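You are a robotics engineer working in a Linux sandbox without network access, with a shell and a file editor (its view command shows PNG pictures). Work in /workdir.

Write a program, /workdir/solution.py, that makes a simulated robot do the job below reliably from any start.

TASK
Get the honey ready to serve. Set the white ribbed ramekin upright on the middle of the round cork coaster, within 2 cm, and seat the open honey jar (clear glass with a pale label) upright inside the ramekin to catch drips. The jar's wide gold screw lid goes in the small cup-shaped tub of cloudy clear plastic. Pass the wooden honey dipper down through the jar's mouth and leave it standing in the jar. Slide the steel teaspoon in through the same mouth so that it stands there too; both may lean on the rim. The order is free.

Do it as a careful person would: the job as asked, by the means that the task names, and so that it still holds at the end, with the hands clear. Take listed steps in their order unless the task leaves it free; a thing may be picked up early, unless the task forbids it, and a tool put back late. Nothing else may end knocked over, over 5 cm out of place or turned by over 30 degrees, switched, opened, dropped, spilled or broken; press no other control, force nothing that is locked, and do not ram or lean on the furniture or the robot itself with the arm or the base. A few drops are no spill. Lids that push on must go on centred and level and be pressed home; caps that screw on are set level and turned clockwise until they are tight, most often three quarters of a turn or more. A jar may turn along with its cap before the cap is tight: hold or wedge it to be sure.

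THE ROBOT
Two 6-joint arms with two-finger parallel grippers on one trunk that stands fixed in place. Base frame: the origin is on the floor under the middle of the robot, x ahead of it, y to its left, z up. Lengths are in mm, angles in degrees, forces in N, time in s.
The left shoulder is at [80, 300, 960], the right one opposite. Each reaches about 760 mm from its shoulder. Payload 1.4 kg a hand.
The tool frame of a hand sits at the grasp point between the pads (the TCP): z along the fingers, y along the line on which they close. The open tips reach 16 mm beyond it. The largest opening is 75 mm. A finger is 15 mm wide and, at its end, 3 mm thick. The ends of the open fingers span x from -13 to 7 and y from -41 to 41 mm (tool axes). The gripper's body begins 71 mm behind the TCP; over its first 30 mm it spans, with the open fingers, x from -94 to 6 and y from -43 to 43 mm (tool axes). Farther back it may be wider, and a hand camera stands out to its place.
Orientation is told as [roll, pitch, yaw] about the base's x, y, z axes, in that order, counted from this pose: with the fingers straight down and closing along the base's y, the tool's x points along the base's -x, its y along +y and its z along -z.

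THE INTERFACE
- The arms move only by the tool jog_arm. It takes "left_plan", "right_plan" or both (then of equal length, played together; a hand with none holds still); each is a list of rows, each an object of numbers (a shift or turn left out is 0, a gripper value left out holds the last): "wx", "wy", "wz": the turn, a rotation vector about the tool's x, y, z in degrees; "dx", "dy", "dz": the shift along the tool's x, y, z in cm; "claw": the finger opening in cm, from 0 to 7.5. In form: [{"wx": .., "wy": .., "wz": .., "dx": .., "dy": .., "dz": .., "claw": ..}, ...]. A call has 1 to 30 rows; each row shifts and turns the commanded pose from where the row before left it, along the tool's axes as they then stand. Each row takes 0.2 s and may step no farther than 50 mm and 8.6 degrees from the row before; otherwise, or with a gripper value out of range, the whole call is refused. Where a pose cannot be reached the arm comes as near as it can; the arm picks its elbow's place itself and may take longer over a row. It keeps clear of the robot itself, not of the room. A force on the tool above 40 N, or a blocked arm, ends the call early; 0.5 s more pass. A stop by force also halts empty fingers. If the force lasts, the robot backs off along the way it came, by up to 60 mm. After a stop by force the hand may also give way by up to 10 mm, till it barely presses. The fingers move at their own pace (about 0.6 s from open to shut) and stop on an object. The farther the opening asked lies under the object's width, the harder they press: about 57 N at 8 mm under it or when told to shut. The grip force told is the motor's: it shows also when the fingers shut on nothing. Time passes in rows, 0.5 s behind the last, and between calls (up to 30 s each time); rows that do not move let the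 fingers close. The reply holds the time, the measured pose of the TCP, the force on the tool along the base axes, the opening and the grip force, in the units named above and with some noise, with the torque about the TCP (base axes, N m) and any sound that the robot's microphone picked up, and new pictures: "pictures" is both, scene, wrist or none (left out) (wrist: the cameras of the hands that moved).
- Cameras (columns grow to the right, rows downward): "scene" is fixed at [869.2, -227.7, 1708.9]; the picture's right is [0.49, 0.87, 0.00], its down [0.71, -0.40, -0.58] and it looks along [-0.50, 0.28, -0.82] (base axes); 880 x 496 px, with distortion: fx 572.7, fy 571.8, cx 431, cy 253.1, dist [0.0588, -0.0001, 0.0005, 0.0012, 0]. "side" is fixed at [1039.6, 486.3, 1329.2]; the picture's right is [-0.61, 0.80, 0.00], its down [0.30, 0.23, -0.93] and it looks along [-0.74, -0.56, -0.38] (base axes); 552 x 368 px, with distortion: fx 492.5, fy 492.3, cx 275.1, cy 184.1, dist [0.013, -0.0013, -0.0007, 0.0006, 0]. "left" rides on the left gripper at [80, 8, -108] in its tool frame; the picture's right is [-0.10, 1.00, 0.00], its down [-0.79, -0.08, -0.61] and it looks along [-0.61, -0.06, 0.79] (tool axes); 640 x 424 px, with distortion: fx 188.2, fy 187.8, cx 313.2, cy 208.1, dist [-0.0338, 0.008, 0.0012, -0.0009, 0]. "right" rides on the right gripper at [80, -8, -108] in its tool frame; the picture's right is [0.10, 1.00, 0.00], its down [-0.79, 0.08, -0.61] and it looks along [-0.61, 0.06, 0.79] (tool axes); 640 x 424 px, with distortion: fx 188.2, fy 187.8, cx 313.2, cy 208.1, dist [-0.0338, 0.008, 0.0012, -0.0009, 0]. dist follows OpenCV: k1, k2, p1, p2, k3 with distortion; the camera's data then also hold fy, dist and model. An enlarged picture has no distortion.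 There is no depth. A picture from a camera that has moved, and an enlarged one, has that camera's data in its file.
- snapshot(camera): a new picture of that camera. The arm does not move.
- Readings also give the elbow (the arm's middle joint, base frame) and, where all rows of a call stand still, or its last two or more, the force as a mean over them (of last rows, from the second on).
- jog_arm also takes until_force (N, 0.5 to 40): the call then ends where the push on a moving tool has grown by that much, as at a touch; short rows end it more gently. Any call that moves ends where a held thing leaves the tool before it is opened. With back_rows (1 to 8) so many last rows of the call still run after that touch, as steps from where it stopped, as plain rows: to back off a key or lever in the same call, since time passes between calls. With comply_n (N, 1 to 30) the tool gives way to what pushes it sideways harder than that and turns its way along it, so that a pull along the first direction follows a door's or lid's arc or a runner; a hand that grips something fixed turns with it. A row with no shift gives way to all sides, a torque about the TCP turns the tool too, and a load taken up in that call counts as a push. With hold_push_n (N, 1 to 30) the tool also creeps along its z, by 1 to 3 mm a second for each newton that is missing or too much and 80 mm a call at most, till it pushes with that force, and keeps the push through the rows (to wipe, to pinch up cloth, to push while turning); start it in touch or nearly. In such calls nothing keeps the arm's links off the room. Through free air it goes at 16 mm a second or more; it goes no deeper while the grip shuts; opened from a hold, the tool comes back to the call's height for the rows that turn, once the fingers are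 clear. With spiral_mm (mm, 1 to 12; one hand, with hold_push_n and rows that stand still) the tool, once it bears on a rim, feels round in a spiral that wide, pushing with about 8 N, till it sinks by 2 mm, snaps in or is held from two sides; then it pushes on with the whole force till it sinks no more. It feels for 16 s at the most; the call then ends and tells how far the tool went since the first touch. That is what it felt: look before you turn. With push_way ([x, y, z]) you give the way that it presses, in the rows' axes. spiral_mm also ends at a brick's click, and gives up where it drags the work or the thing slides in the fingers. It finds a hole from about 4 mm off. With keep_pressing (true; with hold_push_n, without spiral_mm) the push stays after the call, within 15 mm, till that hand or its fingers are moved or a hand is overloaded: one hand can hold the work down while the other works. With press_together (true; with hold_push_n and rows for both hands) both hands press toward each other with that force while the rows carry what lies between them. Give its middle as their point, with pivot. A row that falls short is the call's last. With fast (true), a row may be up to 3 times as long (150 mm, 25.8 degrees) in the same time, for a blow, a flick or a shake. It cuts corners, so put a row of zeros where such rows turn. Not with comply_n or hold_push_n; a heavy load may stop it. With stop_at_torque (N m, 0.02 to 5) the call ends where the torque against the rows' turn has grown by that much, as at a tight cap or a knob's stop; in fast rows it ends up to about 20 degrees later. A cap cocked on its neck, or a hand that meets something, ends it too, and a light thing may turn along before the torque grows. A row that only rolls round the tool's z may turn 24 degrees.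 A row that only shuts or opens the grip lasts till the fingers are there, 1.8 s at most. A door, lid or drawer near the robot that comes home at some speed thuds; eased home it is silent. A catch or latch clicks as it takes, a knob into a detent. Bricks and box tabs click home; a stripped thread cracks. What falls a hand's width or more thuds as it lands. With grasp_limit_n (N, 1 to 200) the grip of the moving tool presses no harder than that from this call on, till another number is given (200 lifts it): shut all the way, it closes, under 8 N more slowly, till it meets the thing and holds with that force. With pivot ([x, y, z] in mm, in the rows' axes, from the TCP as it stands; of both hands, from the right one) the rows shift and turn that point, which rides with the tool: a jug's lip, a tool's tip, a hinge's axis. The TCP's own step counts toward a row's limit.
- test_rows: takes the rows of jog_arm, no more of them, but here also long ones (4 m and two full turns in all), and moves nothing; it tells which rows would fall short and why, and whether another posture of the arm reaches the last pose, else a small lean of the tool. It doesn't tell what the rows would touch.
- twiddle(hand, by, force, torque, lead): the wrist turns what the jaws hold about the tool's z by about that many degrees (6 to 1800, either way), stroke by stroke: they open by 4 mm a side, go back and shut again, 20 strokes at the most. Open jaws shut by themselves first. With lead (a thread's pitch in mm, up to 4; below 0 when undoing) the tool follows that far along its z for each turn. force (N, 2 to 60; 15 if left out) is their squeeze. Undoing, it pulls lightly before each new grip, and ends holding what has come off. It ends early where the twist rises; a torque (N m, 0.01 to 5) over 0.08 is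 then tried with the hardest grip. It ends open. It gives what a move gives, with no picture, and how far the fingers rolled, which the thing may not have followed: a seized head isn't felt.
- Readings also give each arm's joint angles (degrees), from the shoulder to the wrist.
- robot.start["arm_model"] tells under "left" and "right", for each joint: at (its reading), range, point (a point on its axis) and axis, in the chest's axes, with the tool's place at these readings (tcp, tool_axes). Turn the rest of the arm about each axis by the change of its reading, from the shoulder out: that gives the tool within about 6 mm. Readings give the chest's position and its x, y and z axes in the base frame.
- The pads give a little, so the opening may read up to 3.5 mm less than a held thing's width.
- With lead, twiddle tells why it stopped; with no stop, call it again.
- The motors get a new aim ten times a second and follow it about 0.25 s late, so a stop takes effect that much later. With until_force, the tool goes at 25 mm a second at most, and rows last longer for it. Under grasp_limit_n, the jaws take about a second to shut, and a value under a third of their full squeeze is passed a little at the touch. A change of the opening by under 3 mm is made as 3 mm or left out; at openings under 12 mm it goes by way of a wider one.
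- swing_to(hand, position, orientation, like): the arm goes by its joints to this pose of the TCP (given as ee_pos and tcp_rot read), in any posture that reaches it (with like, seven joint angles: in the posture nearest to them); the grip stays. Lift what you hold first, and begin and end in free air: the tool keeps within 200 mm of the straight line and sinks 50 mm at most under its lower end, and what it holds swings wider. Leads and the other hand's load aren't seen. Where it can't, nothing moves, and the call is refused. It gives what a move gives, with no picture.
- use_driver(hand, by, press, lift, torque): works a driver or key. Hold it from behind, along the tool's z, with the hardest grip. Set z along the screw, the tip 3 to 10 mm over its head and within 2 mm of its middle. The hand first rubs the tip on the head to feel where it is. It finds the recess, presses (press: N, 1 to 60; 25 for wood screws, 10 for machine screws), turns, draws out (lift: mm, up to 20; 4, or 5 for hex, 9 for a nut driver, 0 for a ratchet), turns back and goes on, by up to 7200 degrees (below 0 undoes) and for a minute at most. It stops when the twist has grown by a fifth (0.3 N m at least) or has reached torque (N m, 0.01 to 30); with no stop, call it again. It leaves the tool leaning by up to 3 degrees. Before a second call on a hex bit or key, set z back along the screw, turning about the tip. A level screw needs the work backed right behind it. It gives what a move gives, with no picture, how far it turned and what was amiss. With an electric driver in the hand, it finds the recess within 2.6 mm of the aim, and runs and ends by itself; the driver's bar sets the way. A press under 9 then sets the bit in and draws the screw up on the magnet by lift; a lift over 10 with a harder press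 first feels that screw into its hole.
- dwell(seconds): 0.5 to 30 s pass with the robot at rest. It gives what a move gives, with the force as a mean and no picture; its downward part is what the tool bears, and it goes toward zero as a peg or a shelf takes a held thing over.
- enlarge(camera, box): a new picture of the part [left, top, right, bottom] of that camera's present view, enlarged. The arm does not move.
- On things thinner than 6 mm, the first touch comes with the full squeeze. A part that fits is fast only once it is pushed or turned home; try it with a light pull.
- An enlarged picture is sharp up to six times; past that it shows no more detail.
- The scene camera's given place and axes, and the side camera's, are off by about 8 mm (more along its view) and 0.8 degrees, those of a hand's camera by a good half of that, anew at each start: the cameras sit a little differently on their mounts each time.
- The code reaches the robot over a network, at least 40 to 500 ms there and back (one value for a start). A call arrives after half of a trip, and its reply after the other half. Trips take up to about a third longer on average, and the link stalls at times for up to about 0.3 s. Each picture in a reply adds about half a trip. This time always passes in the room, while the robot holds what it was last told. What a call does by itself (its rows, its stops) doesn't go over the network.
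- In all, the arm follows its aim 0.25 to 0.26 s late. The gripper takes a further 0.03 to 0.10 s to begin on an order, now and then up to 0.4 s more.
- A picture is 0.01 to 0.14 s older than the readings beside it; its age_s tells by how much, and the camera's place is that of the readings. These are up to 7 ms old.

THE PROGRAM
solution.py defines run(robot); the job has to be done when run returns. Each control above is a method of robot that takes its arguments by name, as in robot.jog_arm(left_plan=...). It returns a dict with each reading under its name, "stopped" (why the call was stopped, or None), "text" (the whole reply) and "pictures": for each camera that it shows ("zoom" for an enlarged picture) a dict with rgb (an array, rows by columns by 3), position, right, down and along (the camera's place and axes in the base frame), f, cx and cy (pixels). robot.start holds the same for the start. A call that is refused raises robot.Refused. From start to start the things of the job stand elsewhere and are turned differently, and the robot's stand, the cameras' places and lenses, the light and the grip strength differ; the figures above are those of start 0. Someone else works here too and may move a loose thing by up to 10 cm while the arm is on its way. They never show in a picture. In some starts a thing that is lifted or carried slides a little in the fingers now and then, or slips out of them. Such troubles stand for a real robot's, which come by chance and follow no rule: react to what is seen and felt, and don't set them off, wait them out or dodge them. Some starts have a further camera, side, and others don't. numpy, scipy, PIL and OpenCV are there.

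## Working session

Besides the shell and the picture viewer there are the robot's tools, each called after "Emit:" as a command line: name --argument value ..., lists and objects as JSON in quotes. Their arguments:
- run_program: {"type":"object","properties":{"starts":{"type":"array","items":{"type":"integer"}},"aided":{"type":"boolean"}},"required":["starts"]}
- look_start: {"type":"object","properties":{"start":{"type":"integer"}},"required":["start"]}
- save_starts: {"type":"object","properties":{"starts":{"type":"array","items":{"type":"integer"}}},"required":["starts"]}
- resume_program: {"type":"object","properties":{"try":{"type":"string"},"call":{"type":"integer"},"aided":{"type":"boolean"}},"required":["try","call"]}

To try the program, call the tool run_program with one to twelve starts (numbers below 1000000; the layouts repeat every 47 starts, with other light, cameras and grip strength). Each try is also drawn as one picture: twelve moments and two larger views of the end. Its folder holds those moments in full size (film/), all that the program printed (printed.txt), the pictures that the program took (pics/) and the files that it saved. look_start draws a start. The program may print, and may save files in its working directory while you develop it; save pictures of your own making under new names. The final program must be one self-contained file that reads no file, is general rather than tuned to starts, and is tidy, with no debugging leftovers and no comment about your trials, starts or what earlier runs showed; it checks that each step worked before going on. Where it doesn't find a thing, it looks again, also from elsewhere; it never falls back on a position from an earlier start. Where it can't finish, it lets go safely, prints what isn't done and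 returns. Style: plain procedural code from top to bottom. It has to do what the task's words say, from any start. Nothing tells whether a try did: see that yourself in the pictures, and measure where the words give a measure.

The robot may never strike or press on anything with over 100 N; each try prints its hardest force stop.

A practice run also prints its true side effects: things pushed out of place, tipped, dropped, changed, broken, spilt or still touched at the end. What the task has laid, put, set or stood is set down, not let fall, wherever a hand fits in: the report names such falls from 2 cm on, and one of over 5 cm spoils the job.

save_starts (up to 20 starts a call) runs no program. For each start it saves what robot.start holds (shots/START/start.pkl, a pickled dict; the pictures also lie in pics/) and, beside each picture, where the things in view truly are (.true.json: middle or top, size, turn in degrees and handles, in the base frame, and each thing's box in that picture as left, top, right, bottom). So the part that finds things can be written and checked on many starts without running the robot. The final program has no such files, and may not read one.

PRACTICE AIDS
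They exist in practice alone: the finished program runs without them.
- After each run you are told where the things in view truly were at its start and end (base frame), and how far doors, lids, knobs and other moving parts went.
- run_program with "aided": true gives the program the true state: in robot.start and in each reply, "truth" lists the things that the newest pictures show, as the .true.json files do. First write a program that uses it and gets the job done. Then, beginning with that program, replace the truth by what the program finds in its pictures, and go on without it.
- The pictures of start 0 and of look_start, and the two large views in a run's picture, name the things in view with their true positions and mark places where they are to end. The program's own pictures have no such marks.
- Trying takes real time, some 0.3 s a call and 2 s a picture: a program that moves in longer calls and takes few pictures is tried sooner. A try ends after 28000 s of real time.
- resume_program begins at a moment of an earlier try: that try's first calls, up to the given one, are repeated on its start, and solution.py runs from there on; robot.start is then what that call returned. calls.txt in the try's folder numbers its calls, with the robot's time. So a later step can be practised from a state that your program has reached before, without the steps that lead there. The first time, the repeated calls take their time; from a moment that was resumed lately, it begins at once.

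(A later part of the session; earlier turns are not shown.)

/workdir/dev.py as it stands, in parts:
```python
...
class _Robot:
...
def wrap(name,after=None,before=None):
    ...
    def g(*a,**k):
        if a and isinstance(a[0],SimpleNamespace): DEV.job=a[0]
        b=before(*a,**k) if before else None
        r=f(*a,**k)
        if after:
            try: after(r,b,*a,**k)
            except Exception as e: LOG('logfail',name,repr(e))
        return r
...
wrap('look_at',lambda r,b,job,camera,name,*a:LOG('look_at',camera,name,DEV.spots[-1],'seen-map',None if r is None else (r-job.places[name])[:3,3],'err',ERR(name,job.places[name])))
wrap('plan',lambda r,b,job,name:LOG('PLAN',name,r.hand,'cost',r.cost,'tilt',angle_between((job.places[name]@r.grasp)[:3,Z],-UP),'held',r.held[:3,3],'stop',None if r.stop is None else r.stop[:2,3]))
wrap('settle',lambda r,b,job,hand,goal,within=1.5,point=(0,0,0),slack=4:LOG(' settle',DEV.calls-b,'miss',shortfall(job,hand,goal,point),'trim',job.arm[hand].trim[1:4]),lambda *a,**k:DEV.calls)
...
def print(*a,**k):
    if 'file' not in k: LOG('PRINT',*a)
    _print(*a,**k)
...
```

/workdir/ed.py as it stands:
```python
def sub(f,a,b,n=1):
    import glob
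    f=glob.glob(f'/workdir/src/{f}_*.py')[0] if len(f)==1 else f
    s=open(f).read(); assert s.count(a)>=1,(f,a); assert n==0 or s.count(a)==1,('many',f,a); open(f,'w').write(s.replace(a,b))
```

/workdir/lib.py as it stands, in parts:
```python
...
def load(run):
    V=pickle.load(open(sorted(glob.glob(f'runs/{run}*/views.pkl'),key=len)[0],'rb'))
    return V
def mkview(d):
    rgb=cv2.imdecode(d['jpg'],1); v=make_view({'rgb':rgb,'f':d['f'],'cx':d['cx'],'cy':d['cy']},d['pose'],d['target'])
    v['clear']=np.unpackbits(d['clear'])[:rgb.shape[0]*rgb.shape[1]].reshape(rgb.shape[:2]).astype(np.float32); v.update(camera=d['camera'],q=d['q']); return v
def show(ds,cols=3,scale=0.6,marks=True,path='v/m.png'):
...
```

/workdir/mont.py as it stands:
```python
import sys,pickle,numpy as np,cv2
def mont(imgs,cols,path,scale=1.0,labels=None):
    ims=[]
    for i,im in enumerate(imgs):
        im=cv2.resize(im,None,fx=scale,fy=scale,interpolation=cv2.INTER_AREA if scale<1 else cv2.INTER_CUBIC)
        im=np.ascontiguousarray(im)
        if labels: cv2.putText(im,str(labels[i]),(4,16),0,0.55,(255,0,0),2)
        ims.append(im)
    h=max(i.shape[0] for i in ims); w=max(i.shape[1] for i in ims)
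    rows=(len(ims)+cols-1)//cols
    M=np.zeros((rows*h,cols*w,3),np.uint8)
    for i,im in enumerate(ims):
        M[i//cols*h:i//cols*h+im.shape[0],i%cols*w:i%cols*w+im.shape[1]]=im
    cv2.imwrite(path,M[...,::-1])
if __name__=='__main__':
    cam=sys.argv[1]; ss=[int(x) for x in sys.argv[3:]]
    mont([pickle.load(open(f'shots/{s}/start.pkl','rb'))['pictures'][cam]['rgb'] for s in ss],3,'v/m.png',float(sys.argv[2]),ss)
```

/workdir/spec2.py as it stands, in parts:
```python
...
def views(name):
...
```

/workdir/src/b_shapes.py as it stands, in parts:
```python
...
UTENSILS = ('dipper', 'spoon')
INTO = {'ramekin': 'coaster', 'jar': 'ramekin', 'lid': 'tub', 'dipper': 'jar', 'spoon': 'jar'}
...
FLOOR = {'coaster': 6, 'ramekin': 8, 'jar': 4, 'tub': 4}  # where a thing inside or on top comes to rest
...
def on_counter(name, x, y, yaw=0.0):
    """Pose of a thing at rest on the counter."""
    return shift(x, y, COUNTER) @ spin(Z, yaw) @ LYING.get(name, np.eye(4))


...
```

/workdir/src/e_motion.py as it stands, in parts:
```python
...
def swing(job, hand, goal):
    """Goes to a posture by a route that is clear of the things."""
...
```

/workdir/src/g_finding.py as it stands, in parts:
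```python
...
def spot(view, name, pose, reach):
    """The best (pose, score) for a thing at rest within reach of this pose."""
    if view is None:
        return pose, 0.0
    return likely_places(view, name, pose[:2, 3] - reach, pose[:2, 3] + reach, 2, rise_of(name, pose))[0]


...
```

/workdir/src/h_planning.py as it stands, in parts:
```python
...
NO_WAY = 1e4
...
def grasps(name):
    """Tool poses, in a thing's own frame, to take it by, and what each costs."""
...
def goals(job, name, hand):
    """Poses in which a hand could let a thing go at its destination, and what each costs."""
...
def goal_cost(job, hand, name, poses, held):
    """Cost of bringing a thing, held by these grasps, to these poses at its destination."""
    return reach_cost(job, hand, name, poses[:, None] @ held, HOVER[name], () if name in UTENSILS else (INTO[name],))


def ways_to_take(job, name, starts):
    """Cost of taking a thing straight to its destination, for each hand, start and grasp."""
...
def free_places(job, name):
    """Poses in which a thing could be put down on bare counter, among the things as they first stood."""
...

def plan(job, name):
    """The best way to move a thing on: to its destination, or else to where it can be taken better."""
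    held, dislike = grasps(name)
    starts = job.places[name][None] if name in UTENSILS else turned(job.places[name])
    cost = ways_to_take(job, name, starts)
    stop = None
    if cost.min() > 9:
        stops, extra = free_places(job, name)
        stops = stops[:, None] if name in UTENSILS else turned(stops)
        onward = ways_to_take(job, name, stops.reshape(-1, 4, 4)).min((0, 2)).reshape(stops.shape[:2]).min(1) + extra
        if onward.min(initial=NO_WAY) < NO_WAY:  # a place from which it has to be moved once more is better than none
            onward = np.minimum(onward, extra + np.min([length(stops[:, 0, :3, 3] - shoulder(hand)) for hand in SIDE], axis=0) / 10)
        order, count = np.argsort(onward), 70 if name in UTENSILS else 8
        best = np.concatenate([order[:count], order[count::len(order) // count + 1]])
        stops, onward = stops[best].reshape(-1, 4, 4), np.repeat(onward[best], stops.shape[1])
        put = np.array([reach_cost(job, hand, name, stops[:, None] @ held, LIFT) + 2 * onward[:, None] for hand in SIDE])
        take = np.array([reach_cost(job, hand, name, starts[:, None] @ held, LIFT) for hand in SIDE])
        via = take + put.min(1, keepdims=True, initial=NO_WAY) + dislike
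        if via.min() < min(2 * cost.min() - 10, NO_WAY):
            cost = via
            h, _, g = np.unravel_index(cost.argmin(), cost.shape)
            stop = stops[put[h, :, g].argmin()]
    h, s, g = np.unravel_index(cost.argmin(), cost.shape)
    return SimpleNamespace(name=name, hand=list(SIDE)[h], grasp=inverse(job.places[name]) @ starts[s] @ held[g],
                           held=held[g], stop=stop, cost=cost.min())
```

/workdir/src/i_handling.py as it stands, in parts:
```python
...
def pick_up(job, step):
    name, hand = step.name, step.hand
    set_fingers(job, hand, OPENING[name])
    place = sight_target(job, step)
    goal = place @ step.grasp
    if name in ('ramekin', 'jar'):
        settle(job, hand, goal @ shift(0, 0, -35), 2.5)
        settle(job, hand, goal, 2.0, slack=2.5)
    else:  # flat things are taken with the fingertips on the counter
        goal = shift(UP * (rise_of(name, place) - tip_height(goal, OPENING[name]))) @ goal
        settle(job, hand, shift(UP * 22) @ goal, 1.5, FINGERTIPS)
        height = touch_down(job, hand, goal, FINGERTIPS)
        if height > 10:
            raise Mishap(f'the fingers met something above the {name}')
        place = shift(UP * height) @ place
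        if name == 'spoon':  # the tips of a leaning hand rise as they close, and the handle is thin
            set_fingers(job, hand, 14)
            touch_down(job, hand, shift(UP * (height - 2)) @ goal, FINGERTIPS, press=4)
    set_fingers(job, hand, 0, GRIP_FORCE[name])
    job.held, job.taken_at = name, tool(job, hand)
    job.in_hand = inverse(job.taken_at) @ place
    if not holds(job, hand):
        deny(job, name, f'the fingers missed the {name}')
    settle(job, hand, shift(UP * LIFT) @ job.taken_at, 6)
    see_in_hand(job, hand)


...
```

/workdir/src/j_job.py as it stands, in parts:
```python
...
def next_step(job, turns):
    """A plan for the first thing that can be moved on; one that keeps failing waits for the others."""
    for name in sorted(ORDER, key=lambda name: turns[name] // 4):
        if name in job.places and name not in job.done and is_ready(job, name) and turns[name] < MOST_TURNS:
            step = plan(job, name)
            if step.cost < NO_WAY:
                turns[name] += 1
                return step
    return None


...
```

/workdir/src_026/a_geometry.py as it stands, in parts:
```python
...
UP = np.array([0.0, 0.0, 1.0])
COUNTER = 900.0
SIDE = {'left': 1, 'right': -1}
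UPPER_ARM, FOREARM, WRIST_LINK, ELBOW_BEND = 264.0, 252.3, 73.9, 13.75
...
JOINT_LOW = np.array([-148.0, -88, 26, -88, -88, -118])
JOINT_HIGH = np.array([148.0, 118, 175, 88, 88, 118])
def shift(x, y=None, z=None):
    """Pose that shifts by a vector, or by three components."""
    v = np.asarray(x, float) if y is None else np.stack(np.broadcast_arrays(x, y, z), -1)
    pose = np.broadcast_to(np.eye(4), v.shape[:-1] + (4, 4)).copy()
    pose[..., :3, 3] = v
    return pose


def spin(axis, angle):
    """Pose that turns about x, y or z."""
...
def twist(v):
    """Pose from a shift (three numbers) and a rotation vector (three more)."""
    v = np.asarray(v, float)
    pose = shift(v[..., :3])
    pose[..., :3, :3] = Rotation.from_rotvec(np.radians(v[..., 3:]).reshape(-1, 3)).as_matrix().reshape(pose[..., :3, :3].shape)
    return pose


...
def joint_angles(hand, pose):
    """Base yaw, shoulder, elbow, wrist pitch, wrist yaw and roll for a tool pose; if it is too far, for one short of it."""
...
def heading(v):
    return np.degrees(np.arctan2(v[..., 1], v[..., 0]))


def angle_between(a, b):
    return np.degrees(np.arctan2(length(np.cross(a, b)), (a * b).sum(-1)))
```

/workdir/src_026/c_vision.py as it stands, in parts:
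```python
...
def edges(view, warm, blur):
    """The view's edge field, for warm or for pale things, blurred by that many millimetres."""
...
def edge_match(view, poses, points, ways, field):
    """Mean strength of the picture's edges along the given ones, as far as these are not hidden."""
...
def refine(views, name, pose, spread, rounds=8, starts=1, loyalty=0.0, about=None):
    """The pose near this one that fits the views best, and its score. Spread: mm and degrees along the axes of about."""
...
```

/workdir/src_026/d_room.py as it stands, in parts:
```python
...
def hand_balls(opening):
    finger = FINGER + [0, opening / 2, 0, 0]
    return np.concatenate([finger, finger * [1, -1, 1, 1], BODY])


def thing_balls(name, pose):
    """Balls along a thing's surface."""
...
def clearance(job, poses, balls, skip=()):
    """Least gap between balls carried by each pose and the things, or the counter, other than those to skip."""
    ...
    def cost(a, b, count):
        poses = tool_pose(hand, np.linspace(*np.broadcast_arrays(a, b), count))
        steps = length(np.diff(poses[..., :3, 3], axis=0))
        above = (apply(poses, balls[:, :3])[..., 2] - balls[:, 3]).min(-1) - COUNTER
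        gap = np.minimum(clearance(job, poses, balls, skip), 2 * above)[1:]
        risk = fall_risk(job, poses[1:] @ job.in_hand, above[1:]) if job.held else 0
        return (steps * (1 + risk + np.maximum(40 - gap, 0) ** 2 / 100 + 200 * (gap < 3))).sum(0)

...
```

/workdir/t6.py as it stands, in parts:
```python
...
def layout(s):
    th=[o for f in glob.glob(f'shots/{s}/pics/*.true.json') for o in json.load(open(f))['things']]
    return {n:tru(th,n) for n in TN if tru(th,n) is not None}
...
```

```bash
cd /workdir && cat > t24.py <<'E'
from lib import *
def state(run,call):
    V=load(run); d=[d for d in V if d['call']<=call and d['held'] is None][-1]
    ov=[mkview(x) for x in [x for x in V if x['who']=='survey' and x['call']<=call][-2:]]
    first=[x for x in V if len(x['places'])==7][0]['places']
    job=SimpleNamespace(places={n:p.copy() for n,p in d['places'].items()},done=d['done'],overviews=ov,mark={},held=None)
    job.known_counter=ConvexHull(np.concatenate([thing_balls(*t)[:,:2] for t in first.items()])).equations
    return job
if __name__=='__main__':
    job=state(sys.argv[1],int(sys.argv[2])); name='spoon'
    print({n:(p[:2,3].round(),heading(p[:3,Z]).round()) for n,p in job.places.items()})
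    held,dislike=grasps(name); c=ways_to_take(job,name,job.places[name][None]); print('direct',c.min((1,2)))
    stops,extra=free_places(job,name); w=ways_to_take(job,name,stops); on=w.min((0,2))
    for i in np.argsort(on+extra)[:8]: print(stops[i,:2,3],heading(stops[i,:3,Z]).round(),on[i].round(1),extra[i].round(1),w[:,i].min(1).argmin())
    for hand in SIDE:
        poses,ex=goals(job,name,hand); g=goal_cost(job,hand,name,poses,held)+ex[:,None]+dislike; i,j=np.unravel_index(g.argmin(),g.shape)
        T=poses[i]@held[j]; print(hand,'goal only',g.min().round(1),held[j][:3,3],'tilt',angle_between(T[:3,Z],-UP).round(),joint_angles(hand,T).round(),joint_angles(hand,shift(0,0,106)@T).round())
    s=plan(job,name); print(s.hand,s.cost,None if s.stop is None else (s.stop[:2,3],heading(s.stop[:3,Z])))
E
python3 t24.py 028_start21 571
```

```text
{'coaster': (array([690., -60.]), np.float64(-39.0)), 'dipper': (array([702., -54.]), np.float64(-124.0)), 'lid': (array([713., 106.]), np.float64(-45.0)), 'ramekin': (array([692., -61.]), np.float64(-37.0)), 'jar': (array([695., -61.]), np.float64(-34.0)), 'tub': (array([714., 106.]), np.float64(163.0)), 'spoon': (array([ 584., -105.]), np.float64(-25.0))}
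direct [54.22 44.74]
[550. -90.] -40.0 10.9 0.6 1
[ 580. -120.] -40.0 13.1 1.1 1
[520. -30.] 100.0 13.9 0.5 1
[580. -90.] 80.0 14.4 0.2 1
[550. -60.] -40.0 15.3 0.8 1
[580. -60.] 80.0 19.7 0.5 1
[ 610. -150.] -40.0 19.6 1.0 1
[520.   0.] 100.0 23.4 0.6 1
left goal only 37.4 [ -8.32   0.   -47.08] tilt 85.0 [-36.  59.  45.  -9.  30.  -5.] [-36.  57.  26.  12.  30.  -5.]
right goal only 0.5 [ -8.32   0.   -47.08] tilt 86.0 [ 21.  39.  82. -26.   0.  -0.] [21. 36. 61. -4.  0. -0.]
right 29.317799038992113 (array([550., -90.]), np.float64(-40.00000000000002))
```

```bash
cd /workdir && sed -n '/^\[527 /,/^\[614 /p' runs/028_start21/log.txt | grep -v 'seat\|home\|steps' | cut -c1-170; python3 -c "
from lib import *
W=load('028_start21')
ds=[d for d in W if 527<d['call']<600 and d['who'] in('look_at','see_in_hand')]
for d in ds: t=d['truth']['spoon']; print(d['call'],d['who'],d['camera'],t['centre'],t['yaw'],t['tilt'])
show(ds[:6],3,0.6)
"
```

```text
[527  584] look_at scene spoon spo0.84 seen-map [ 0.  0. -0.] err [4.1 6.8 0. ]
[527  584] PLAN spoon right cost 34.7 tilt 25.89 held [ -8.7  -3.2 -16.4] stop [ 580. -120.]
[528  592]  fingers 26 -> 26.0 0.0
[531  601]  settle 1 miss [1.6 0.2 0.7] trim [0. 0. 0.]
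[532  601] look_at right spoon spo0.81 seen-map [ 0.3 -0.2 -1. ] err [2.  7.4 0. ]
[534  604]  settle 2 miss [-0.1 -0.4 -0.7] trim [ 0.1 -0.1 -0.2]
[541  610]  touch 7 at 3.06 miss [ 0.3 -0.1 -3.1] F [2.4 1.1 7.3]
[542  611]  fingers 14 -> 14.0 0.2
[544  613]  touch 2 at -0.99 miss [0.1 0.6 1. ] F [2.6 2.1 8.3]
[545  615]  fingers 0 -> 2.1 37.3
[546  617]  settle 1 miss [1.1 1.6 2.9] trim [ 0.  -0.1 -0.1]
[547  617]  in_hand 0.72 change [ 10.2  13.9  -8.2   6.   24.7 116.6] err [  9.8  18.5 -10.1] tilt 104.87 63 w 2.1
[549  621]  settle 1 miss [-0.2  1.2  1.2] trim [ 0.  -0.1 -0.1]
[555  627]  touch 6 at 2.67 miss [-3.1 -1.1 -2.7] F [6.1 2.5 3.2]
[557  630]  fingers 26 -> 26.0 0.0
[558  631]  settle 1 miss [-1.  -1.5  3.2] trim [ 0.  -0.  -0.4]
[571  638] look_at scene spoon spo0.74 seen-map [-0. -0.  0.] err [2.8 6.5 0. ]
[571  638] PLAN spoon right cost 34.79 tilt 25.89 held [ -8.7  -3.2 -16.4] stop [ 580. -120.]
[572  646]  fingers 26 -> 26.0 0.1
[575  655]  settle 1 miss [1.9 0.4 0.4] trim [0. 0. 0.]
[576  655] look_at right spoon spo0.65 seen-map [ 2.1 -1.5 -2.5] err [3.5 6.  0. ]
[577  657]  settle 1 miss [-0.4 -1.2 -2.1] trim [0. 0. 0.]
[584  663]  touch 7 at 4.21 miss [ 0.1 -1.9 -4.2] F [ 0.  -0.4  6.7]
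[585  665]  fingers 14 -> 14.0 0.2
[587  666]  touch 2 at -0.38 miss [-0.9  0.1  0.4] F [ 0.  -0.6  7.5]
[588  668]  fingers 0 -> 2.1 37.2
[589  670]  settle 1 miss [1.2 1.3 1.1] trim [ 0.  -0.1  0.1]
[590  670]  in_hand 0.62 change [ -0.6   8.1  -7.9 -31.1 -73.2  86.4] err [ 3.3 12.8  1.2] tilt 32.68 61 w 2.1
[592  673]  settle 1 miss [ 1.2 -0.5  1.1] trim [ 0.  -0.1  0.1]
[598  679]  touch 6 at 4.58 miss [-4.6 -2.4 -4.6] F [8.9 2.8 5.8]
[600  681]  fingers 26 -> 26.0 0.1
[601  683]  settle 1 miss [-1.7 -0.2  3.1] trim [ 0.1 -0.1 -0.2]
[614  689] look_at scene spoon spo0.83 seen-map [-0. -0.  0.] err [3.1 6.8 0. ]
532 look_at right [574.0, -117.0, 907.0] -67.0 5
547 see_in_hand right [575.0, -117.0, 931.0] -80.0 63
571 look_at scene [583.0, -125.0, 907.0] -65.0 18
576 look_at right [583.0, -125.0, 907.0] -65.0 18
590 see_in_hand right [588.0, -124.0, 932.0] -77.0 61
```

View /workdir/v/m.png

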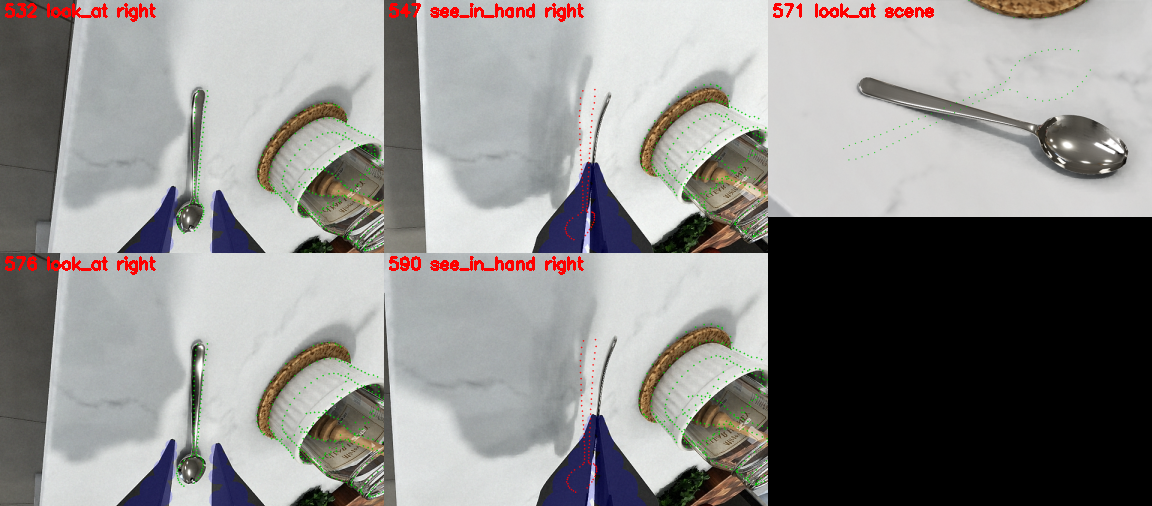

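```bash
cd /workdir && cat t6.py; cat > t25.py <<'E'
from lib import *
for run in sorted(glob.glob('runs/02[68]_start*')):
    V=pickle.load(open(run+'/views.pkl','rb')); d=[x for x in V if x['who']=='survey' and x['camera']=='scene'][0]; v=mkview(d)
    near=min(thing_balls(*t)[:,0].min() for t in d['places'].items())
    xs=np.arange(250,near,2.0); an=np.arange(-6,6.1,0.5)
    poses=shift(xs[:,None],0,COUNTER)@spin(Z,an)
    pts=np.array([(0,y,0) for y in range(-300,301,10)],float); ways=np.tile([0,1.0,0],(len(pts),1))
    s=edge_match(v,poses,pts,ways,edges(v,False,1.0)); i,j=np.unravel_index(s.argmax(),s.shape)
    pk=[(int(xs[k]),round(float(s[k].max()),2)) for k in range(1,len(xs)-1) if s[k].max()>0.3 and s[k].max()>=s[max(k-4,0):k+5].max()]
    print(run[5:],'lid',d['truth']['lid']['centre'][:2],'near',round(near),'edge',xs[i],an[j],s.max().round(2),pk)
E
python3 t25.py
```

```text
from lib import *
from scipy.spatial import ConvexHull
def layout(s):
    th=[o for f in glob.glob(f'shots/{s}/pics/*.true.json') for o in json.load(open(f))['things']]
    return {n:tru(th,n) for n in TN if tru(th,n) is not None}
if __name__=='__main__':
  for s in range(int(sys.argv[1]),int(sys.argv[2])):
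    job=SimpleNamespace(places=layout(s),held=None); t0=time.time()
    job.known_counter=ConvexHull(np.concatenate([thing_balls(n,p)[:,:2] for n,p in job.places.items()])).equations
    v={'pose':shift(550,0,2000)@spin(Y,180),'lens':np.array([[100,0,100],[0,100,100],[0,0,1.]]),'bare':np.ones((200,200),np.float32)}; job.overviews=[v]
    line=f'{s:2d} '
    for n in ('lid','ramekin','jar','dipper','spoon'):
        if n not in job.places: line+=f'{n[:3]} ?|'; continue
        for k in range(3):
            p=plan(job,n); T=job.places[n]@p.grasp
            line+=f"{n[:3]} {p.hand[0]} {p.cost:.0f} t{angle_between(T[:3,Z],-UP):.0f}"+(f" a{angle_between(p.held[:3,Z],UP):.0f} b{np.degrees(np.arcsin(abs(T[2,Y]))):.0f}" if n in UTENSILS else '')+('>' if p.stop is not None else '|')
            if p.stop is None: break
            job.places[n]=p.stop
        if n in UTENSILS: del job.places[n]
        else: job.places[n]=shift(job.places[INTO[n]][:3,3]+UP*FLOOR[INTO[n]])
    print(line,f'{time.time()-t0:.0f}s',flush=True)
026_start1 lid [560.0, 10.0] near 489 edge 256.0 -0.5 0.8 [(256, 0.8), (472, 0.76)]
026_start10 lid [460.0, 110.0] near 392 edge 376.0 0.0 0.98 [(352, 0.83), (376, 0.98)]
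026_start11 lid [460.0, 160.0] near 431 edge 380.0 0.0 0.98 [(346, 0.77), (362, 0.36), (380, 0.98)]
026_start13 lid [460.0, 110.0] near 378 edge 372.0 0.0 0.84 [(264, 0.77), (372, 0.84)]
026_start15 lid [460.0, 110.0] near 389 edge 382.0 0.5 0.99 [(382, 0.99)]
026_start16 lid [460.0, 110.0] near 387 edge 382.0 0.0 0.82 [(338, 0.67), (358, 0.34), (382, 0.82)]
026_start17 lid [460.0, 110.0] near 387 edge 372.0 0.0 0.99 [(298, 0.69), (372, 0.99)]
026_start18 lid [460.0, 110.0] near 422 edge 376.0 0.0 0.95 [(348, 0.73), (376, 0.95)]
026_start19 lid [460.0, 110.0] near 430 edge 382.0 0.0 0.99 [(352, 0.63), (368, 0.5), (382, 0.99)]
026_start21 lid [560.0, 110.0] near 484 edge 466.0 0.5 0.99 [(344, 0.91), (444, 0.95), (466, 0.99), (480, 0.91)]
026_start26 lid [560.0, 110.0] near 484 edge 478.0 0.0 0.79 [(268, 0.79), (478, 0.79)]
026_start8 lid [460.0, 110.0] near 404 edge 374.0 0.0 0.97 [(288, 0.85), (374, 0.97)]
028_start13 lid [460.0, 110.0] near 398 edge 392.0 0.0 0.82 [(288, 0.79), (392, 0.82)]
028_start20 lid [460.0, 110.0] near 433 edge 382.0 0.5 1.0 [(290, 0.82), (382, 1.0)]
028_start21 lid [560.0, 110.0] near 485 edge 468.0 0.0 0.99 [(346, 0.91), (444, 0.95), (468, 0.99), (482, 0.9)]
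028_start22 lid [460.0, 160.0] near 387 edge 382.0 0.0 0.97 [(358, 0.59), (382, 0.97)]
028_start25 lid [460.0, 60.0] near 377 edge 350.0 1.0 0.64 [(350, 0.64)]
028_start26 lid [560.0, 110.0] near 480 edge 472.0 0.0 0.81 [(262, 0.8), (388, 0.3), (472, 0.81)]
028_start27 lid [460.0, 110.0] near 362 edge 250.0 0.5 0.83 [(334, 0.69), (344, 0.69)]
028_start28 lid [460.0, 110.0] near 369 edge 284.0 -0.5 0.89 [(284, 0.89)]
028_start30 lid [460.0, 110.0] near 407 edge 374.0 -0.5 0.99 [(322, 0.64), (344, 0.32), (374, 0.99)]
028_start31 lid [460.0, 60.0] near 384 edge 378.0 -0.5 0.98 [(378, 0.98)]
028_start5 lid [460.0, 110.0] near 427 edge 388.0 0.0 0.99 [(332, 0.62), (388, 0.99)]
028_start7 lid [460.0, 110.0] near 390 edge 384.0 0.5 0.88 [(292, 0.81), (384, 0.88)]
```

```bash
cd /workdir && python3 - <<'E'
from ed import sub
sub('d','''    return (points[..., :2] @ job.known_counter[:, :2].T + job.known_counter[:, 2]).max(-1)''','''    low, high = job.known_counter
    return np.maximum(low - points[..., :2], points[..., :2] - high).max(-1)''')
sub('j','''        job.known_counter = ConvexHull(np.concatenate([thing_balls(*thing)[:, :2] for thing in job.places.items()])).equations
''','''        middles = np.array([pose[:2, 3] for pose in job.places.values()])
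        job.known_counter = middles.min(0) - [12, 60], middles.max(0) + [30, 60]
''')
sub('a','''from scipy.spatial import ConvexHull
''','')
sub('g','''    """Like spot. A hand's height is not known well, so its camera tells how far away a thing is by the thing's size."""
    if view is None or view['camera'] not in SIDE:
        return spot(view, name, pose, reach)
''','''    """Like spot. A hand's height is not known well, so its camera tells how far away a round thing is by its size."""
    if view is None or view['camera'] not in SIDE:
        return spot(view, name, pose, reach)
    if name in UTENSILS:
        pose = spot(view, name, pose, reach)[0]
        return refine([view], name, pose, [0, 1.5, 1.5, 1.5, 0, 8], 10, 1, 0.002, pose)
''')
E
cat > t26.py <<'E'
from lib import *
from t6 import layout
rng=np.random.default_rng(1)
for s in range(int(sys.argv[1]),47,2):
    job=SimpleNamespace(places=layout(s),held=None,done=set()); t0=time.time()
    if len(job.places)<7: print(s,'incomplete'); continue
    m=np.array([p[:2,3] for p in job.places.values()]); job.known_counter=m.min(0)-[12,60],m.max(0)+[30,60]
    job.overviews=[{'pose':shift(550,0,2000)@spin(Y,180),'lens':np.array([[100,0,100],[0,100,100],[0,0,1.]]),'bare':np.ones((200,200),np.float32)}]
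    for n in ('lid','ramekin','jar'): job.places[n]=shift(job.places[INTO[n]][:3,3]+UP*FLOOR[INTO[n]])
    line=f"{s:2d} c{job.places['coaster'][:2,3].astype(int)} "
    for n in ('dipper','spoon'):
        for k in range(6):
            p=plan(job,n); T=job.places[n]@p.grasp
            line+=f"{p.hand[0]}{p.cost:.0f} z{p.held[2,3]:.0f} b{np.degrees(np.arcsin(abs(T[2,Y]))):.0f}"+(' > ' if p.stop is not None else ' | ')
            if p.stop is None: break
            job.places[n]=on_counter(n,*(p.stop[:2,3]+rng.normal(0,4,2)),heading(p.stop[:3,Z])+rng.normal(0,7))
        poses,ex=goals(job,n,p.hand); job.places[n]=poses[(goal_cost(job,p.hand,n,poses,p.held[None])[:,0]+ex).argmin()]
    print(line,f'{time.time()-t0:.0f}s',flush=True)
E
export OMP_NUM_THREADS=1 OPENBLAS_NUM_THREADS=1; (python3 t26.py 0 > o0.txt 2>&1 & python3 t26.py 1 > o1.txt 2>&1; wait); sort -n o0.txt o1.txt
```

```text
 0 c[589 -43] r6 z-43 b16 | l15 z13 b4 > r5 z-49 b4 |  3s
 1 c[ 726 -164] r3 z-43 b8 | r54 z-18 b8 > r5 z-47 b4 |  4s
 2 c[ 691 -116] r4 z-45 b4 | l49 z15 b4 > r17 z-16 b16 > r5 z-47 b4 |  6s
 3 c[645 -24] r9 z8 b16 > r2 z-45 b8 | l38 z-53 b0 > r10 z-49 b4 |  11s
 4 c[511  -5] r1 z-43 b4 | l15 z14 b8 > r4 z-47 b4 |  3s
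 5 c[616 -34] r1 z-43 b4 | l16 z-51 b0 > r3 z-47 b0 |  3s
 6 c[583 -43] r3 z-43 b8 | l7 z-47 b0 |  1s
 7 c[602 -13] l7 z-49 b0 | l12 z-12 b4 > r4 z-49 b0 |  3s
 8 c[563 -30] r6 z-47 b8 | l14 z-51 b0 > r4 z-49 b0 |  3s
 9 c[623 -37] r1 z-45 b4 | l15 z-51 b0 > r4 z-49 b0 |  3s
10 c[610 -75] r1 z-43 b8 | l10 z13 b8 > r3 z-47 b0 |  3s
11 c[620  36] r2 z-43 b8 | l20 z15 b0 > r4 z-47 b4 |  3s
12 c[546  43] r1 z-43 b8 | l12 z-51 b0 > r3 z-47 b0 |  3s
13 c[603 -25] r1 z-43 b4 | l7 z-47 b0 |  1s
14 c[623 -46] r2 z-43 b8 | l20 z-11 b4 > r7 z-49 b4 |  3s
15 c[600  53] r4 z-45 b4 > r1 z-45 b4 | l17 z13 b4 > r4 z-49 b0 |  6s
16 c[610 -40] r1 z-43 b4 | l13 z-51 b0 > r2 z-47 b0 |  4s
17 c[610  30] r4 z-43 b8 | l16 z-53 b0 > r3 z-49 b0 |  3s
18 c[605 -35] r2 z-45 b8 | l18 z13 b8 > r5 z-49 b4 |  3s
19 c[595 -65] r1 z-45 b4 | l17 z-53 b0 > r3 z-49 b0 |  3s
20 c[614 -20] r2 z-43 b8 | l17 z13 b4 > r5 z-49 b0 |  3s
21 c[686 -67] r16 z6 b24 > r4 z-43 b16 | r52 z-16 b8 > r5 z-47 b4 |  6s
22 c[580  -1] r1 z-45 b8 | l13 z13 b8 > r5 z-47 b4 |  3s
23 c[623 -28] r1 z-45 b4 | l22 z-18 b16 > r5 z-49 b4 |  4s
24 c[576 -55] r1 z-43 b4 | l16 z-12 b24 > r3 z-49 b0 |  3s
25 c[593 -92] r1 z-45 b0 | l11 z13 b8 > r3 z-49 b0 |  3s
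26 c[691  72] r18 z-50 b16 > l4 z-45 b16 | l47 z-15 b16 > l21 z-47 b4 |  10s
27 c[598 -51] r1 z-45 b8 | l14 z-51 b0 > r4 z-49 b0 |  3s
28 c[595  -7] r3 z-45 b4 > r1 z-45 b4 | l11 z-51 b0 > r3 z-47 b0 |  6s
29 c[604 -29] r5 z-47 b4 > r1 z-45 b4 | l18 z13 b0 > r5 z-49 b0 |  7s
30 c[603  36] r1 z-45 b4 | l11 z13 b8 > r4 z-49 b0 |  3s
31 c[580 -69] r1 z-45 b0 | l14 z13 b4 > r5 z-47 b4 |  4s
32 c[583 -33] r4 z-47 b4 > r1 z-45 b4 | l17 z-53 b0 > r4 z-49 b0 |  7s
33 c[629 -24] r2 z-43 b8 | l16 z13 b4 > r4 z-49 b0 |  3s
34 c[576 -31] r1 z-45 b8 | l14 z-51 b0 > r5 z-47 b4 |  3s
35 c[618 -66] r1 z-45 b4 | l13 z13 b0 > r6 z-49 b0 |  3s
36 c[573  75] r4 z-43 b16 | l17 z13 b4 > r3 z-49 b0 |  3s
37 c[618 -56] r1 z-43 b4 | l11 z-51 b0 > r3 z-49 b0 |  3s
38 c[578 -68] r1 z-45 b4 | l11 z-12 b4 > r8 z-16 b8 > r2 z-47 b0 |  6s
39 c[614  -9] r1 z-43 b4 | l15 z-51 b0 > r6 z-47 b4 |  4s
40 c[569  84] r6 z-41 b0 | l12 z-51 b0 > r2 z-47 b0 |  4s
41 c[586 -37] r3 z-45 b4 > r1 z-45 b4 | l13 z-14 b16 > r3 z-49 b0 |  6s
42 c[574 -75] r3 z-47 b4 | l11 z-47 b0 > r5 z-47 b4 |  4s
43 c[600 -86] r3 z-43 b0 | l18 z-39 b0 > r11 z-18 b8 > r3 z-47 b0 |  6s
44 c[ 570 -110] r3 z-45 b4 > r1 z-45 b4 | l11 z-47 b4 |  6s
45 c[609  -1] r6 z-41 b0 | l6 z-47 b0 |  1s
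46 c[593 -92] r4 z-45 b4 > r1 z-45 b4 | l18 z-11 b16 > r4 z-49 b0 |  5s
```

```bash
cd /workdir && python3 - <<'E'
from ed import sub
sub('h','''def plan(job, name):
    """The best way to move a thing on: to its destination, or else to where it can be taken better."""''','''def plan(job, name, turns):
    """The best way to move a thing on: to its destination, or else (less gladly with each turn) to where it can be taken better."""''')
sub('h','min(2 * cost.min() - 10, NO_WAY)','min(2 * cost.min() - 10 - 6 * max(turns - 1, 0), NO_WAY)')
sub('j','step = plan(job, name)','step = plan(job, name, turns[name])')
sub('i','if height > 10:','if height > 18:')
sub('dev.py',"wrap('plan',lambda r,b,job,name:","wrap('plan',lambda r,b,job,name,turns:")
sub('t26.py','plan(job,n)','plan(job,n,k)'); sub('t24.py','plan(job,name)','plan(job,name,0)')
E
sed -n '/PLAN dipper/,/PRINT/p' runs/028_start30/log.txt | grep -v 'seat\|home\|steps\|look_at sc' | cut -c1-150 | head -60
```

```text
[197  230] PLAN dipper right cost 1.12 tilt 5.18 held [-11.    0.8 -45. ] stop None
[198  245]  fingers 28 -> 28.1 0.1
[201  253]  settle 1 miss [-1.8  0.5 -0.2] trim [0. 0. 0.]
[202  253] look_at right dipper dip0.91 seen-map [-0.   0.2 -1.4] err [-5.7 -1.4 -3.7]
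[203  256]  settle 1 miss [-0.5  0.3 -1.9] trim [0. 0. 0.]
[212  265]  touch 9 at -0.95 miss [0.4 0.2 0.9] F [-0.4 -0.6  7.8]
[213  267]  fingers 0 -> 7.6 40.3
[214  269]  settle 1 miss [1.  1.6 3. ] trim [ 0.  -0.1  0.1]
[215  269]  in_hand 0.72 change [-0.   4.8 -0.1 -0.7 -1.8  1.2] err [-5.5 -2.4 -3.8] tilt 84.62 1 w 7.6
[215  269]  way_in tip [ -6.2 -12.6   4. ] axis [-10.1 -20.5 -97.4] way [  7.7  15.7 100. ]
[218  281]  settle 1 miss [0.5 2.4 1.4] trim [ 0.  -0.1  0.1]
[219  281]  in_hand 0.66 change [ 40.8  -3.5 -25.1   7.5  63.9  -1.7] err [31.6 22.7 16.3] tilt 127.0 87 w 7.6
[219  281]  way_in tip [-3.5 -7.2  4. ] axis [ -5.8 -11.7 -99.1] way [  4.2   8.5 100. ]
[229  335]  settle 9 miss [132.5  88.9 102.6] trim [-4.  -0.1 -4. ]
[230  335]  in_hand 0.69 change [-22.9   2.5   7.3  -1.1 -12.2   0.6] err [  9.2   7.4 -33.4] tilt 165.19 33 w 7.6
[239  376]  settle 9 miss [91.  60.  56.4] trim [-4.  -0.1 -4. ]
[242  376]  line_up 0.0 score 0.02 pre [ 20.1  15.3 -26.8] relerr [ 20.1  15.3 -26.8] tilt 174.42 49
[251  417]  settle 9 miss [93.7 61.6 65.8] trim [-4.  -0.1 -4. ]
[251  417]  way_in tip [ -6.2 -12.6   4. ] axis [-10.1 -20.5 -97.4] way [  7.7  15.7 100. ]
[261  464]  settle 9 miss [127.9  88.7  92.7] trim [-4.  -0.1 -4. ]
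[262  464]  in_hand 0.68 change [ 3.  -0.7  5.1  0.9  7.7 -0.1] err [ 15.3  12.1 -35.1] tilt 173.03 41 w 7.6
[271  516]  settle 9 miss [135.5  98.6 115. ] trim [-4.  -0.1 -4. ]
[274  516]  line_up 0.0 score 0.0 pre [ 15.3  10.4 -38.5] relerr [ 15.3  10.4 -38.5] tilt 168.36 33
[283  569]  settle 9 miss [129.2  93.3 103.8] trim [-4.  -0.1 -4. ]
[283  569]  way_in tip [ -6.2 -12.6   4. ] axis [-10.1 -20.5 -97.4] way [  7.7  15.7 100. ]
[293  623]  settle 9 miss [151.7 107.8  99.6] trim [-4.  -0.1 -4. ]
[294  623]  in_hand 0.68 change [-0.6  0.6  1.3  0.2  2.  -0.4] err [ 14.5   5.5 -38.7] tilt 170.98 36 w 7.6
[303  677]  settle 9 miss [143.  105.8 119.7] trim [-4.  -0.1 -4. ]
[306  677]  line_up 0.0 score 0.0 pre [ 13.3   6.4 -37.4] relerr [ 13.3   6.4 -37.4] tilt 167.14 34
[315  732]  settle 9 miss [142.9 103.7 115.1] trim [-4.  -0.1 -4. ]
[315  732] PRINT Trying again: the dipper does not go down into its place.
[345  765] PLAN dipper right cost 1.06 tilt 5.18 held [-11.    0.8 -45. ] stop None
[346  774]  fingers 28 -> 27.4 0.1
[349  783]  settle 1 miss [-0.9  0.6  0.9] trim [0. 0. 0.]
[350  783] look_at right dipper dip0.90 seen-map [-0.1 -0.  -0.8] err [-5.5 -1.2 -3.7]
[351  785]  settle 1 miss [-1.   0.8 -0.9] trim [0. 0. 0.]
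[360  795]  touch 9 at -1.74 miss [-0.2 -0.1  1.7] F [ 3.7 -0.1 10.7]
[361  797]  fingers 0 -> 7.6 42.7
[362  799]  settle 1 miss [1.2 1.2 1.9] trim [-0.1  0.1 -0. ]
[363  799]  in_hand 0.56 change [ 5.8  6.6 -0.  -1.2  2.   2.8] err [-5.1 -2.1 -5.9] tilt 88.53 4 w 7.6
[363  799]  way_in tip [ -6.2 -12.6   4. ] axis [-10.1 -20.5 -97.4] way [  7.7  15.7 100. ]
[366  811]  settle 1 miss [-1.2  1.5 -0.8] trim [-0.1  0.1 -0. ]
[367  811]  in_hand 0.64 change [-2.9  2.4  0.7  0.4  0.4  1.9] err [-1.6 -3.6  0.1] tilt 167.58 84 w 7.6
[368  812]  settle 1 miss [-0.6 -0.3  0.3] trim [-0.1  0.1 -0. ]
[371  812]  line_up 5.91 score 0.8 pre [ 3.7 -2.5  0.9] relerr [ 1.3  3.  -0.9] tilt 167.53 83
[372  815]  settle 1 miss [ 0.2 -1.5  1. ] trim [-0.1  0.1 -0. ]
[375  815]  line_up 1.01 score 0.85 pre [ 1.8  2.8 -0.9] relerr [ 1.   4.3 -0.6] tilt 166.28 82
[377  819]  settle 2 miss [-0.4 -0.3 -0.3] trim [-0.4 -0.  -0. ]
[394  841]  touch 17 at -0.37 miss [-3.4 -1.3  0.4] F [4.5 3.4 2.1]
[395  841]  in_hand 0.17 change [ 0. -0.  0.  0.  0.  0.] err [-4.3  2.2 -1. ] tilt 167.89 83 w 7.6
[397  844]  fingers 28 -> 27.6 0.1
[398  846]  settle 1 miss [-0.3 -0.3 -2.1] trim [-0.4  0.1 -0.3]
[415  851] PLAN spoon left cost 10.51 tilt 12.78 held [-9.9  0.5 12.7] stop [430.   0.]
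[416  864]  fingers 26 -> 26.3 0.0
[418  870]  settle 1 miss [ 0.9  0.9 -1.3] trim [0. 0. 0.]
[419  870] look_at left spoon spo0.85 seen-map [-0.  -0.1 -0.3] err [-1.6 -2.   0. ]
[420  872]  settle 1 miss [ 0.4 -0.8 -0.8] trim [0. 0. 0.]
[428  880]  touch 8 at 2.48 miss [-0.4 -0.3 -2.5] F [ 1.7 -0.2 10.3]
[429  882]  fingers 14 -> 14.4 0.6
[431  884]  touch 2 at 0.37 miss [ 2.9  0.5 -0.4] F [ 1.7 -0.9 12.9]
```

```bash
cd /workdir && python3 - <<'E'
from ed import sub
sub('a','''def joint_angles(hand, pose):
    """Base yaw, shoulder, elbow, wrist pitch, wrist yaw and roll for a tool pose; if it is too far, for one short of it."""
''','''def reach_for(hand, pose):
    """Base yaw, shoulder, elbow, wrist pitch, wrist yaw and roll for a tool pose (if it is too far, for one short of it),
    and the room left: degrees to the nearest joint limit, or half the millimetres to the longest reach."""
''')
sub('a','''    return q + [0, 0, ELBOW_BEND, -ELBOW_BEND, 0, 0]


def joint_room(q):
    """Degrees left to the nearest joint limit; near a straight elbow, half the millimetres of reach that are left."""
    now, most = (np.cos(np.radians(elbow - ELBOW_BEND) / 2) for elbow in (q[..., 2], JOINT_LOW[2]))
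    return np.minimum(np.minimum(q - JOINT_LOW, JOINT_HIGH - q).min(-1), (most - now) * (UPPER_ARM + FOREARM) / 2)
''','''    q += [0, 0, ELBOW_BEND, -ELBOW_BEND, 0, 0]
    return q, np.minimum(np.minimum(q - JOINT_LOW, JOINT_HIGH - q).min(-1), (LONGEST_REACH - np.hypot(out, up)) / 2)


def joint_angles(hand, pose):
    return reach_for(hand, pose)[0]
''')
sub('a','''264.0, 252.3, 73.9, 13.75
''','''264.0, 252.3, 73.9, 13.75
LONGEST_REACH = 513.4  # from the shoulder to the forearm's end
''')
sub('d','''        options = joint_angles(hand, shift(steps) @ pose)
        return np.concatenate([[q], options[1:][joint_room(options[1:]) > 2]])''','''        options, room = reach_for(hand, shift(steps[1:]) @ pose)
        return np.concatenate([[q], options[room > 2]])''')
sub('e','''    path = joint_angles(hand, start @ twist(np.linspace(0, move, count + 1)[1:]))
    if joint_room(path).min() < -5:''','''    path, room = reach_for(hand, start @ twist(np.linspace(0, move, count + 1)[1:]))
    if room.min() < -8:''')
sub('g','''            if joint_room(joint_angles(hand, pose)) > 8 and clearance(job, pose, hand_balls(75)) > 40:
                swing(job, hand, joint_angles(hand, pose))''','''            q, room = reach_for(hand, pose)
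            if room > 8 and clearance(job, pose, hand_balls(75)) > 40:
                swing(job, hand, q)''')
sub('h','''    q = joint_angles(hand, poses)
    room = joint_room(q).min(0)
''','''    q, room = reach_for(hand, poses)
    room = room.min(0)
''')
E
grep -n joint_room src/*.py dev.py; python3 -c "
import numpy as np; print(np.sqrt(264**2+252.3**2+2*264*252.3*np.cos(np.radians(12.25))))"
export OMP_NUM_THREADS=1 OPENBLAS_NUM_THREADS=1; (python3 t26.py 0 > o0.txt 2>&1 & python3 t26.py 1 > o1.txt 2>&1; wait); sort -n o0.txt o1.txt | grep '^ 1 \|^ 2 \|^ 3 \|^21\|^26\|>.*>.*>\|000\|[lr][2-9][0-9]'; sed -n '/PLAN spoon/,$p' runs/028_start25/log.txt | grep -v 'seat\|home\|steps\|look_at sc\|fingers [12]' | grep -B7 'cannot reach' | cut -c1-150
```

```text
513.3542105688448
 1 c[ 726 -164] r3 z-43 b8 | l58 z-53 b8 > r16 z-16 b16 > r5 z-47 b4 |  2s
 2 c[ 691 -116] r4 z-45 b4 | l49 z15 b4 > r17 z-16 b16 > r5 z-47 b4 |  2s
 3 c[645 -24] r9 z8 b16 > r2 z-45 b8 | l38 z-53 b0 > r9 z-49 b4 |  4s
11 c[620  36] r2 z-43 b8 | l20 z15 b0 > r6 z-47 b4 |  2s
14 c[623 -46] r2 z-43 b8 | l20 z-11 b4 > r7 z-49 b4 |  2s
21 c[686 -67] r16 z6 b24 > r4 z-43 b16 | l70 z-15 b34 > r18 z-19 b16 > r5 z-47 b4 |  3s
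23 c[623 -28] r1 z-45 b4 | l22 z-18 b16 > r5 z-49 b4 |  2s
26 c[691  72] r18 z-50 b16 > l4 z-45 b16 | l47 z-15 b16 > l21 z-47 b4 |  3s
[412  562]  settle 1 miss [-1.1 -0.3  1.2] trim [-0.2  0.8 -1.1]
[430  587]  touch 18 at -1.66 miss [-3.  -2.4  1.7] F [3.3 1.5 2.2]
[431  587]  in_hand 0.61 change [ 50.9   0.9 -41.8 -70.8  46.3 -77.6] err [51.5 22.2 36.8] tilt 106.86 88 w 1.2
[433  591]  in_hand 0.56 change [0. 0. 0. 0. 0. 0.] err [53.8 20.1 37.5] tilt 108.25 88 w 1.2
[436  591]  way_in tip [15.7 -8.9  4. ] axis [ 32.8  10.8 -93.9] way [-15.8   4.1 100. ]
[447  624]  settle 9 miss [25.8 13.3 21.6] trim [-2.  -0.5 -4. ]
[448  624]  in_hand 0.68 change [ 3.3  2.9 -3.8  5.2  9.5  4.8] err [-23.1  33.3 -38.4] tilt 155.18 67 w 1.2
[448  624] PRINT Trying again: the right arm cannot reach there.
```

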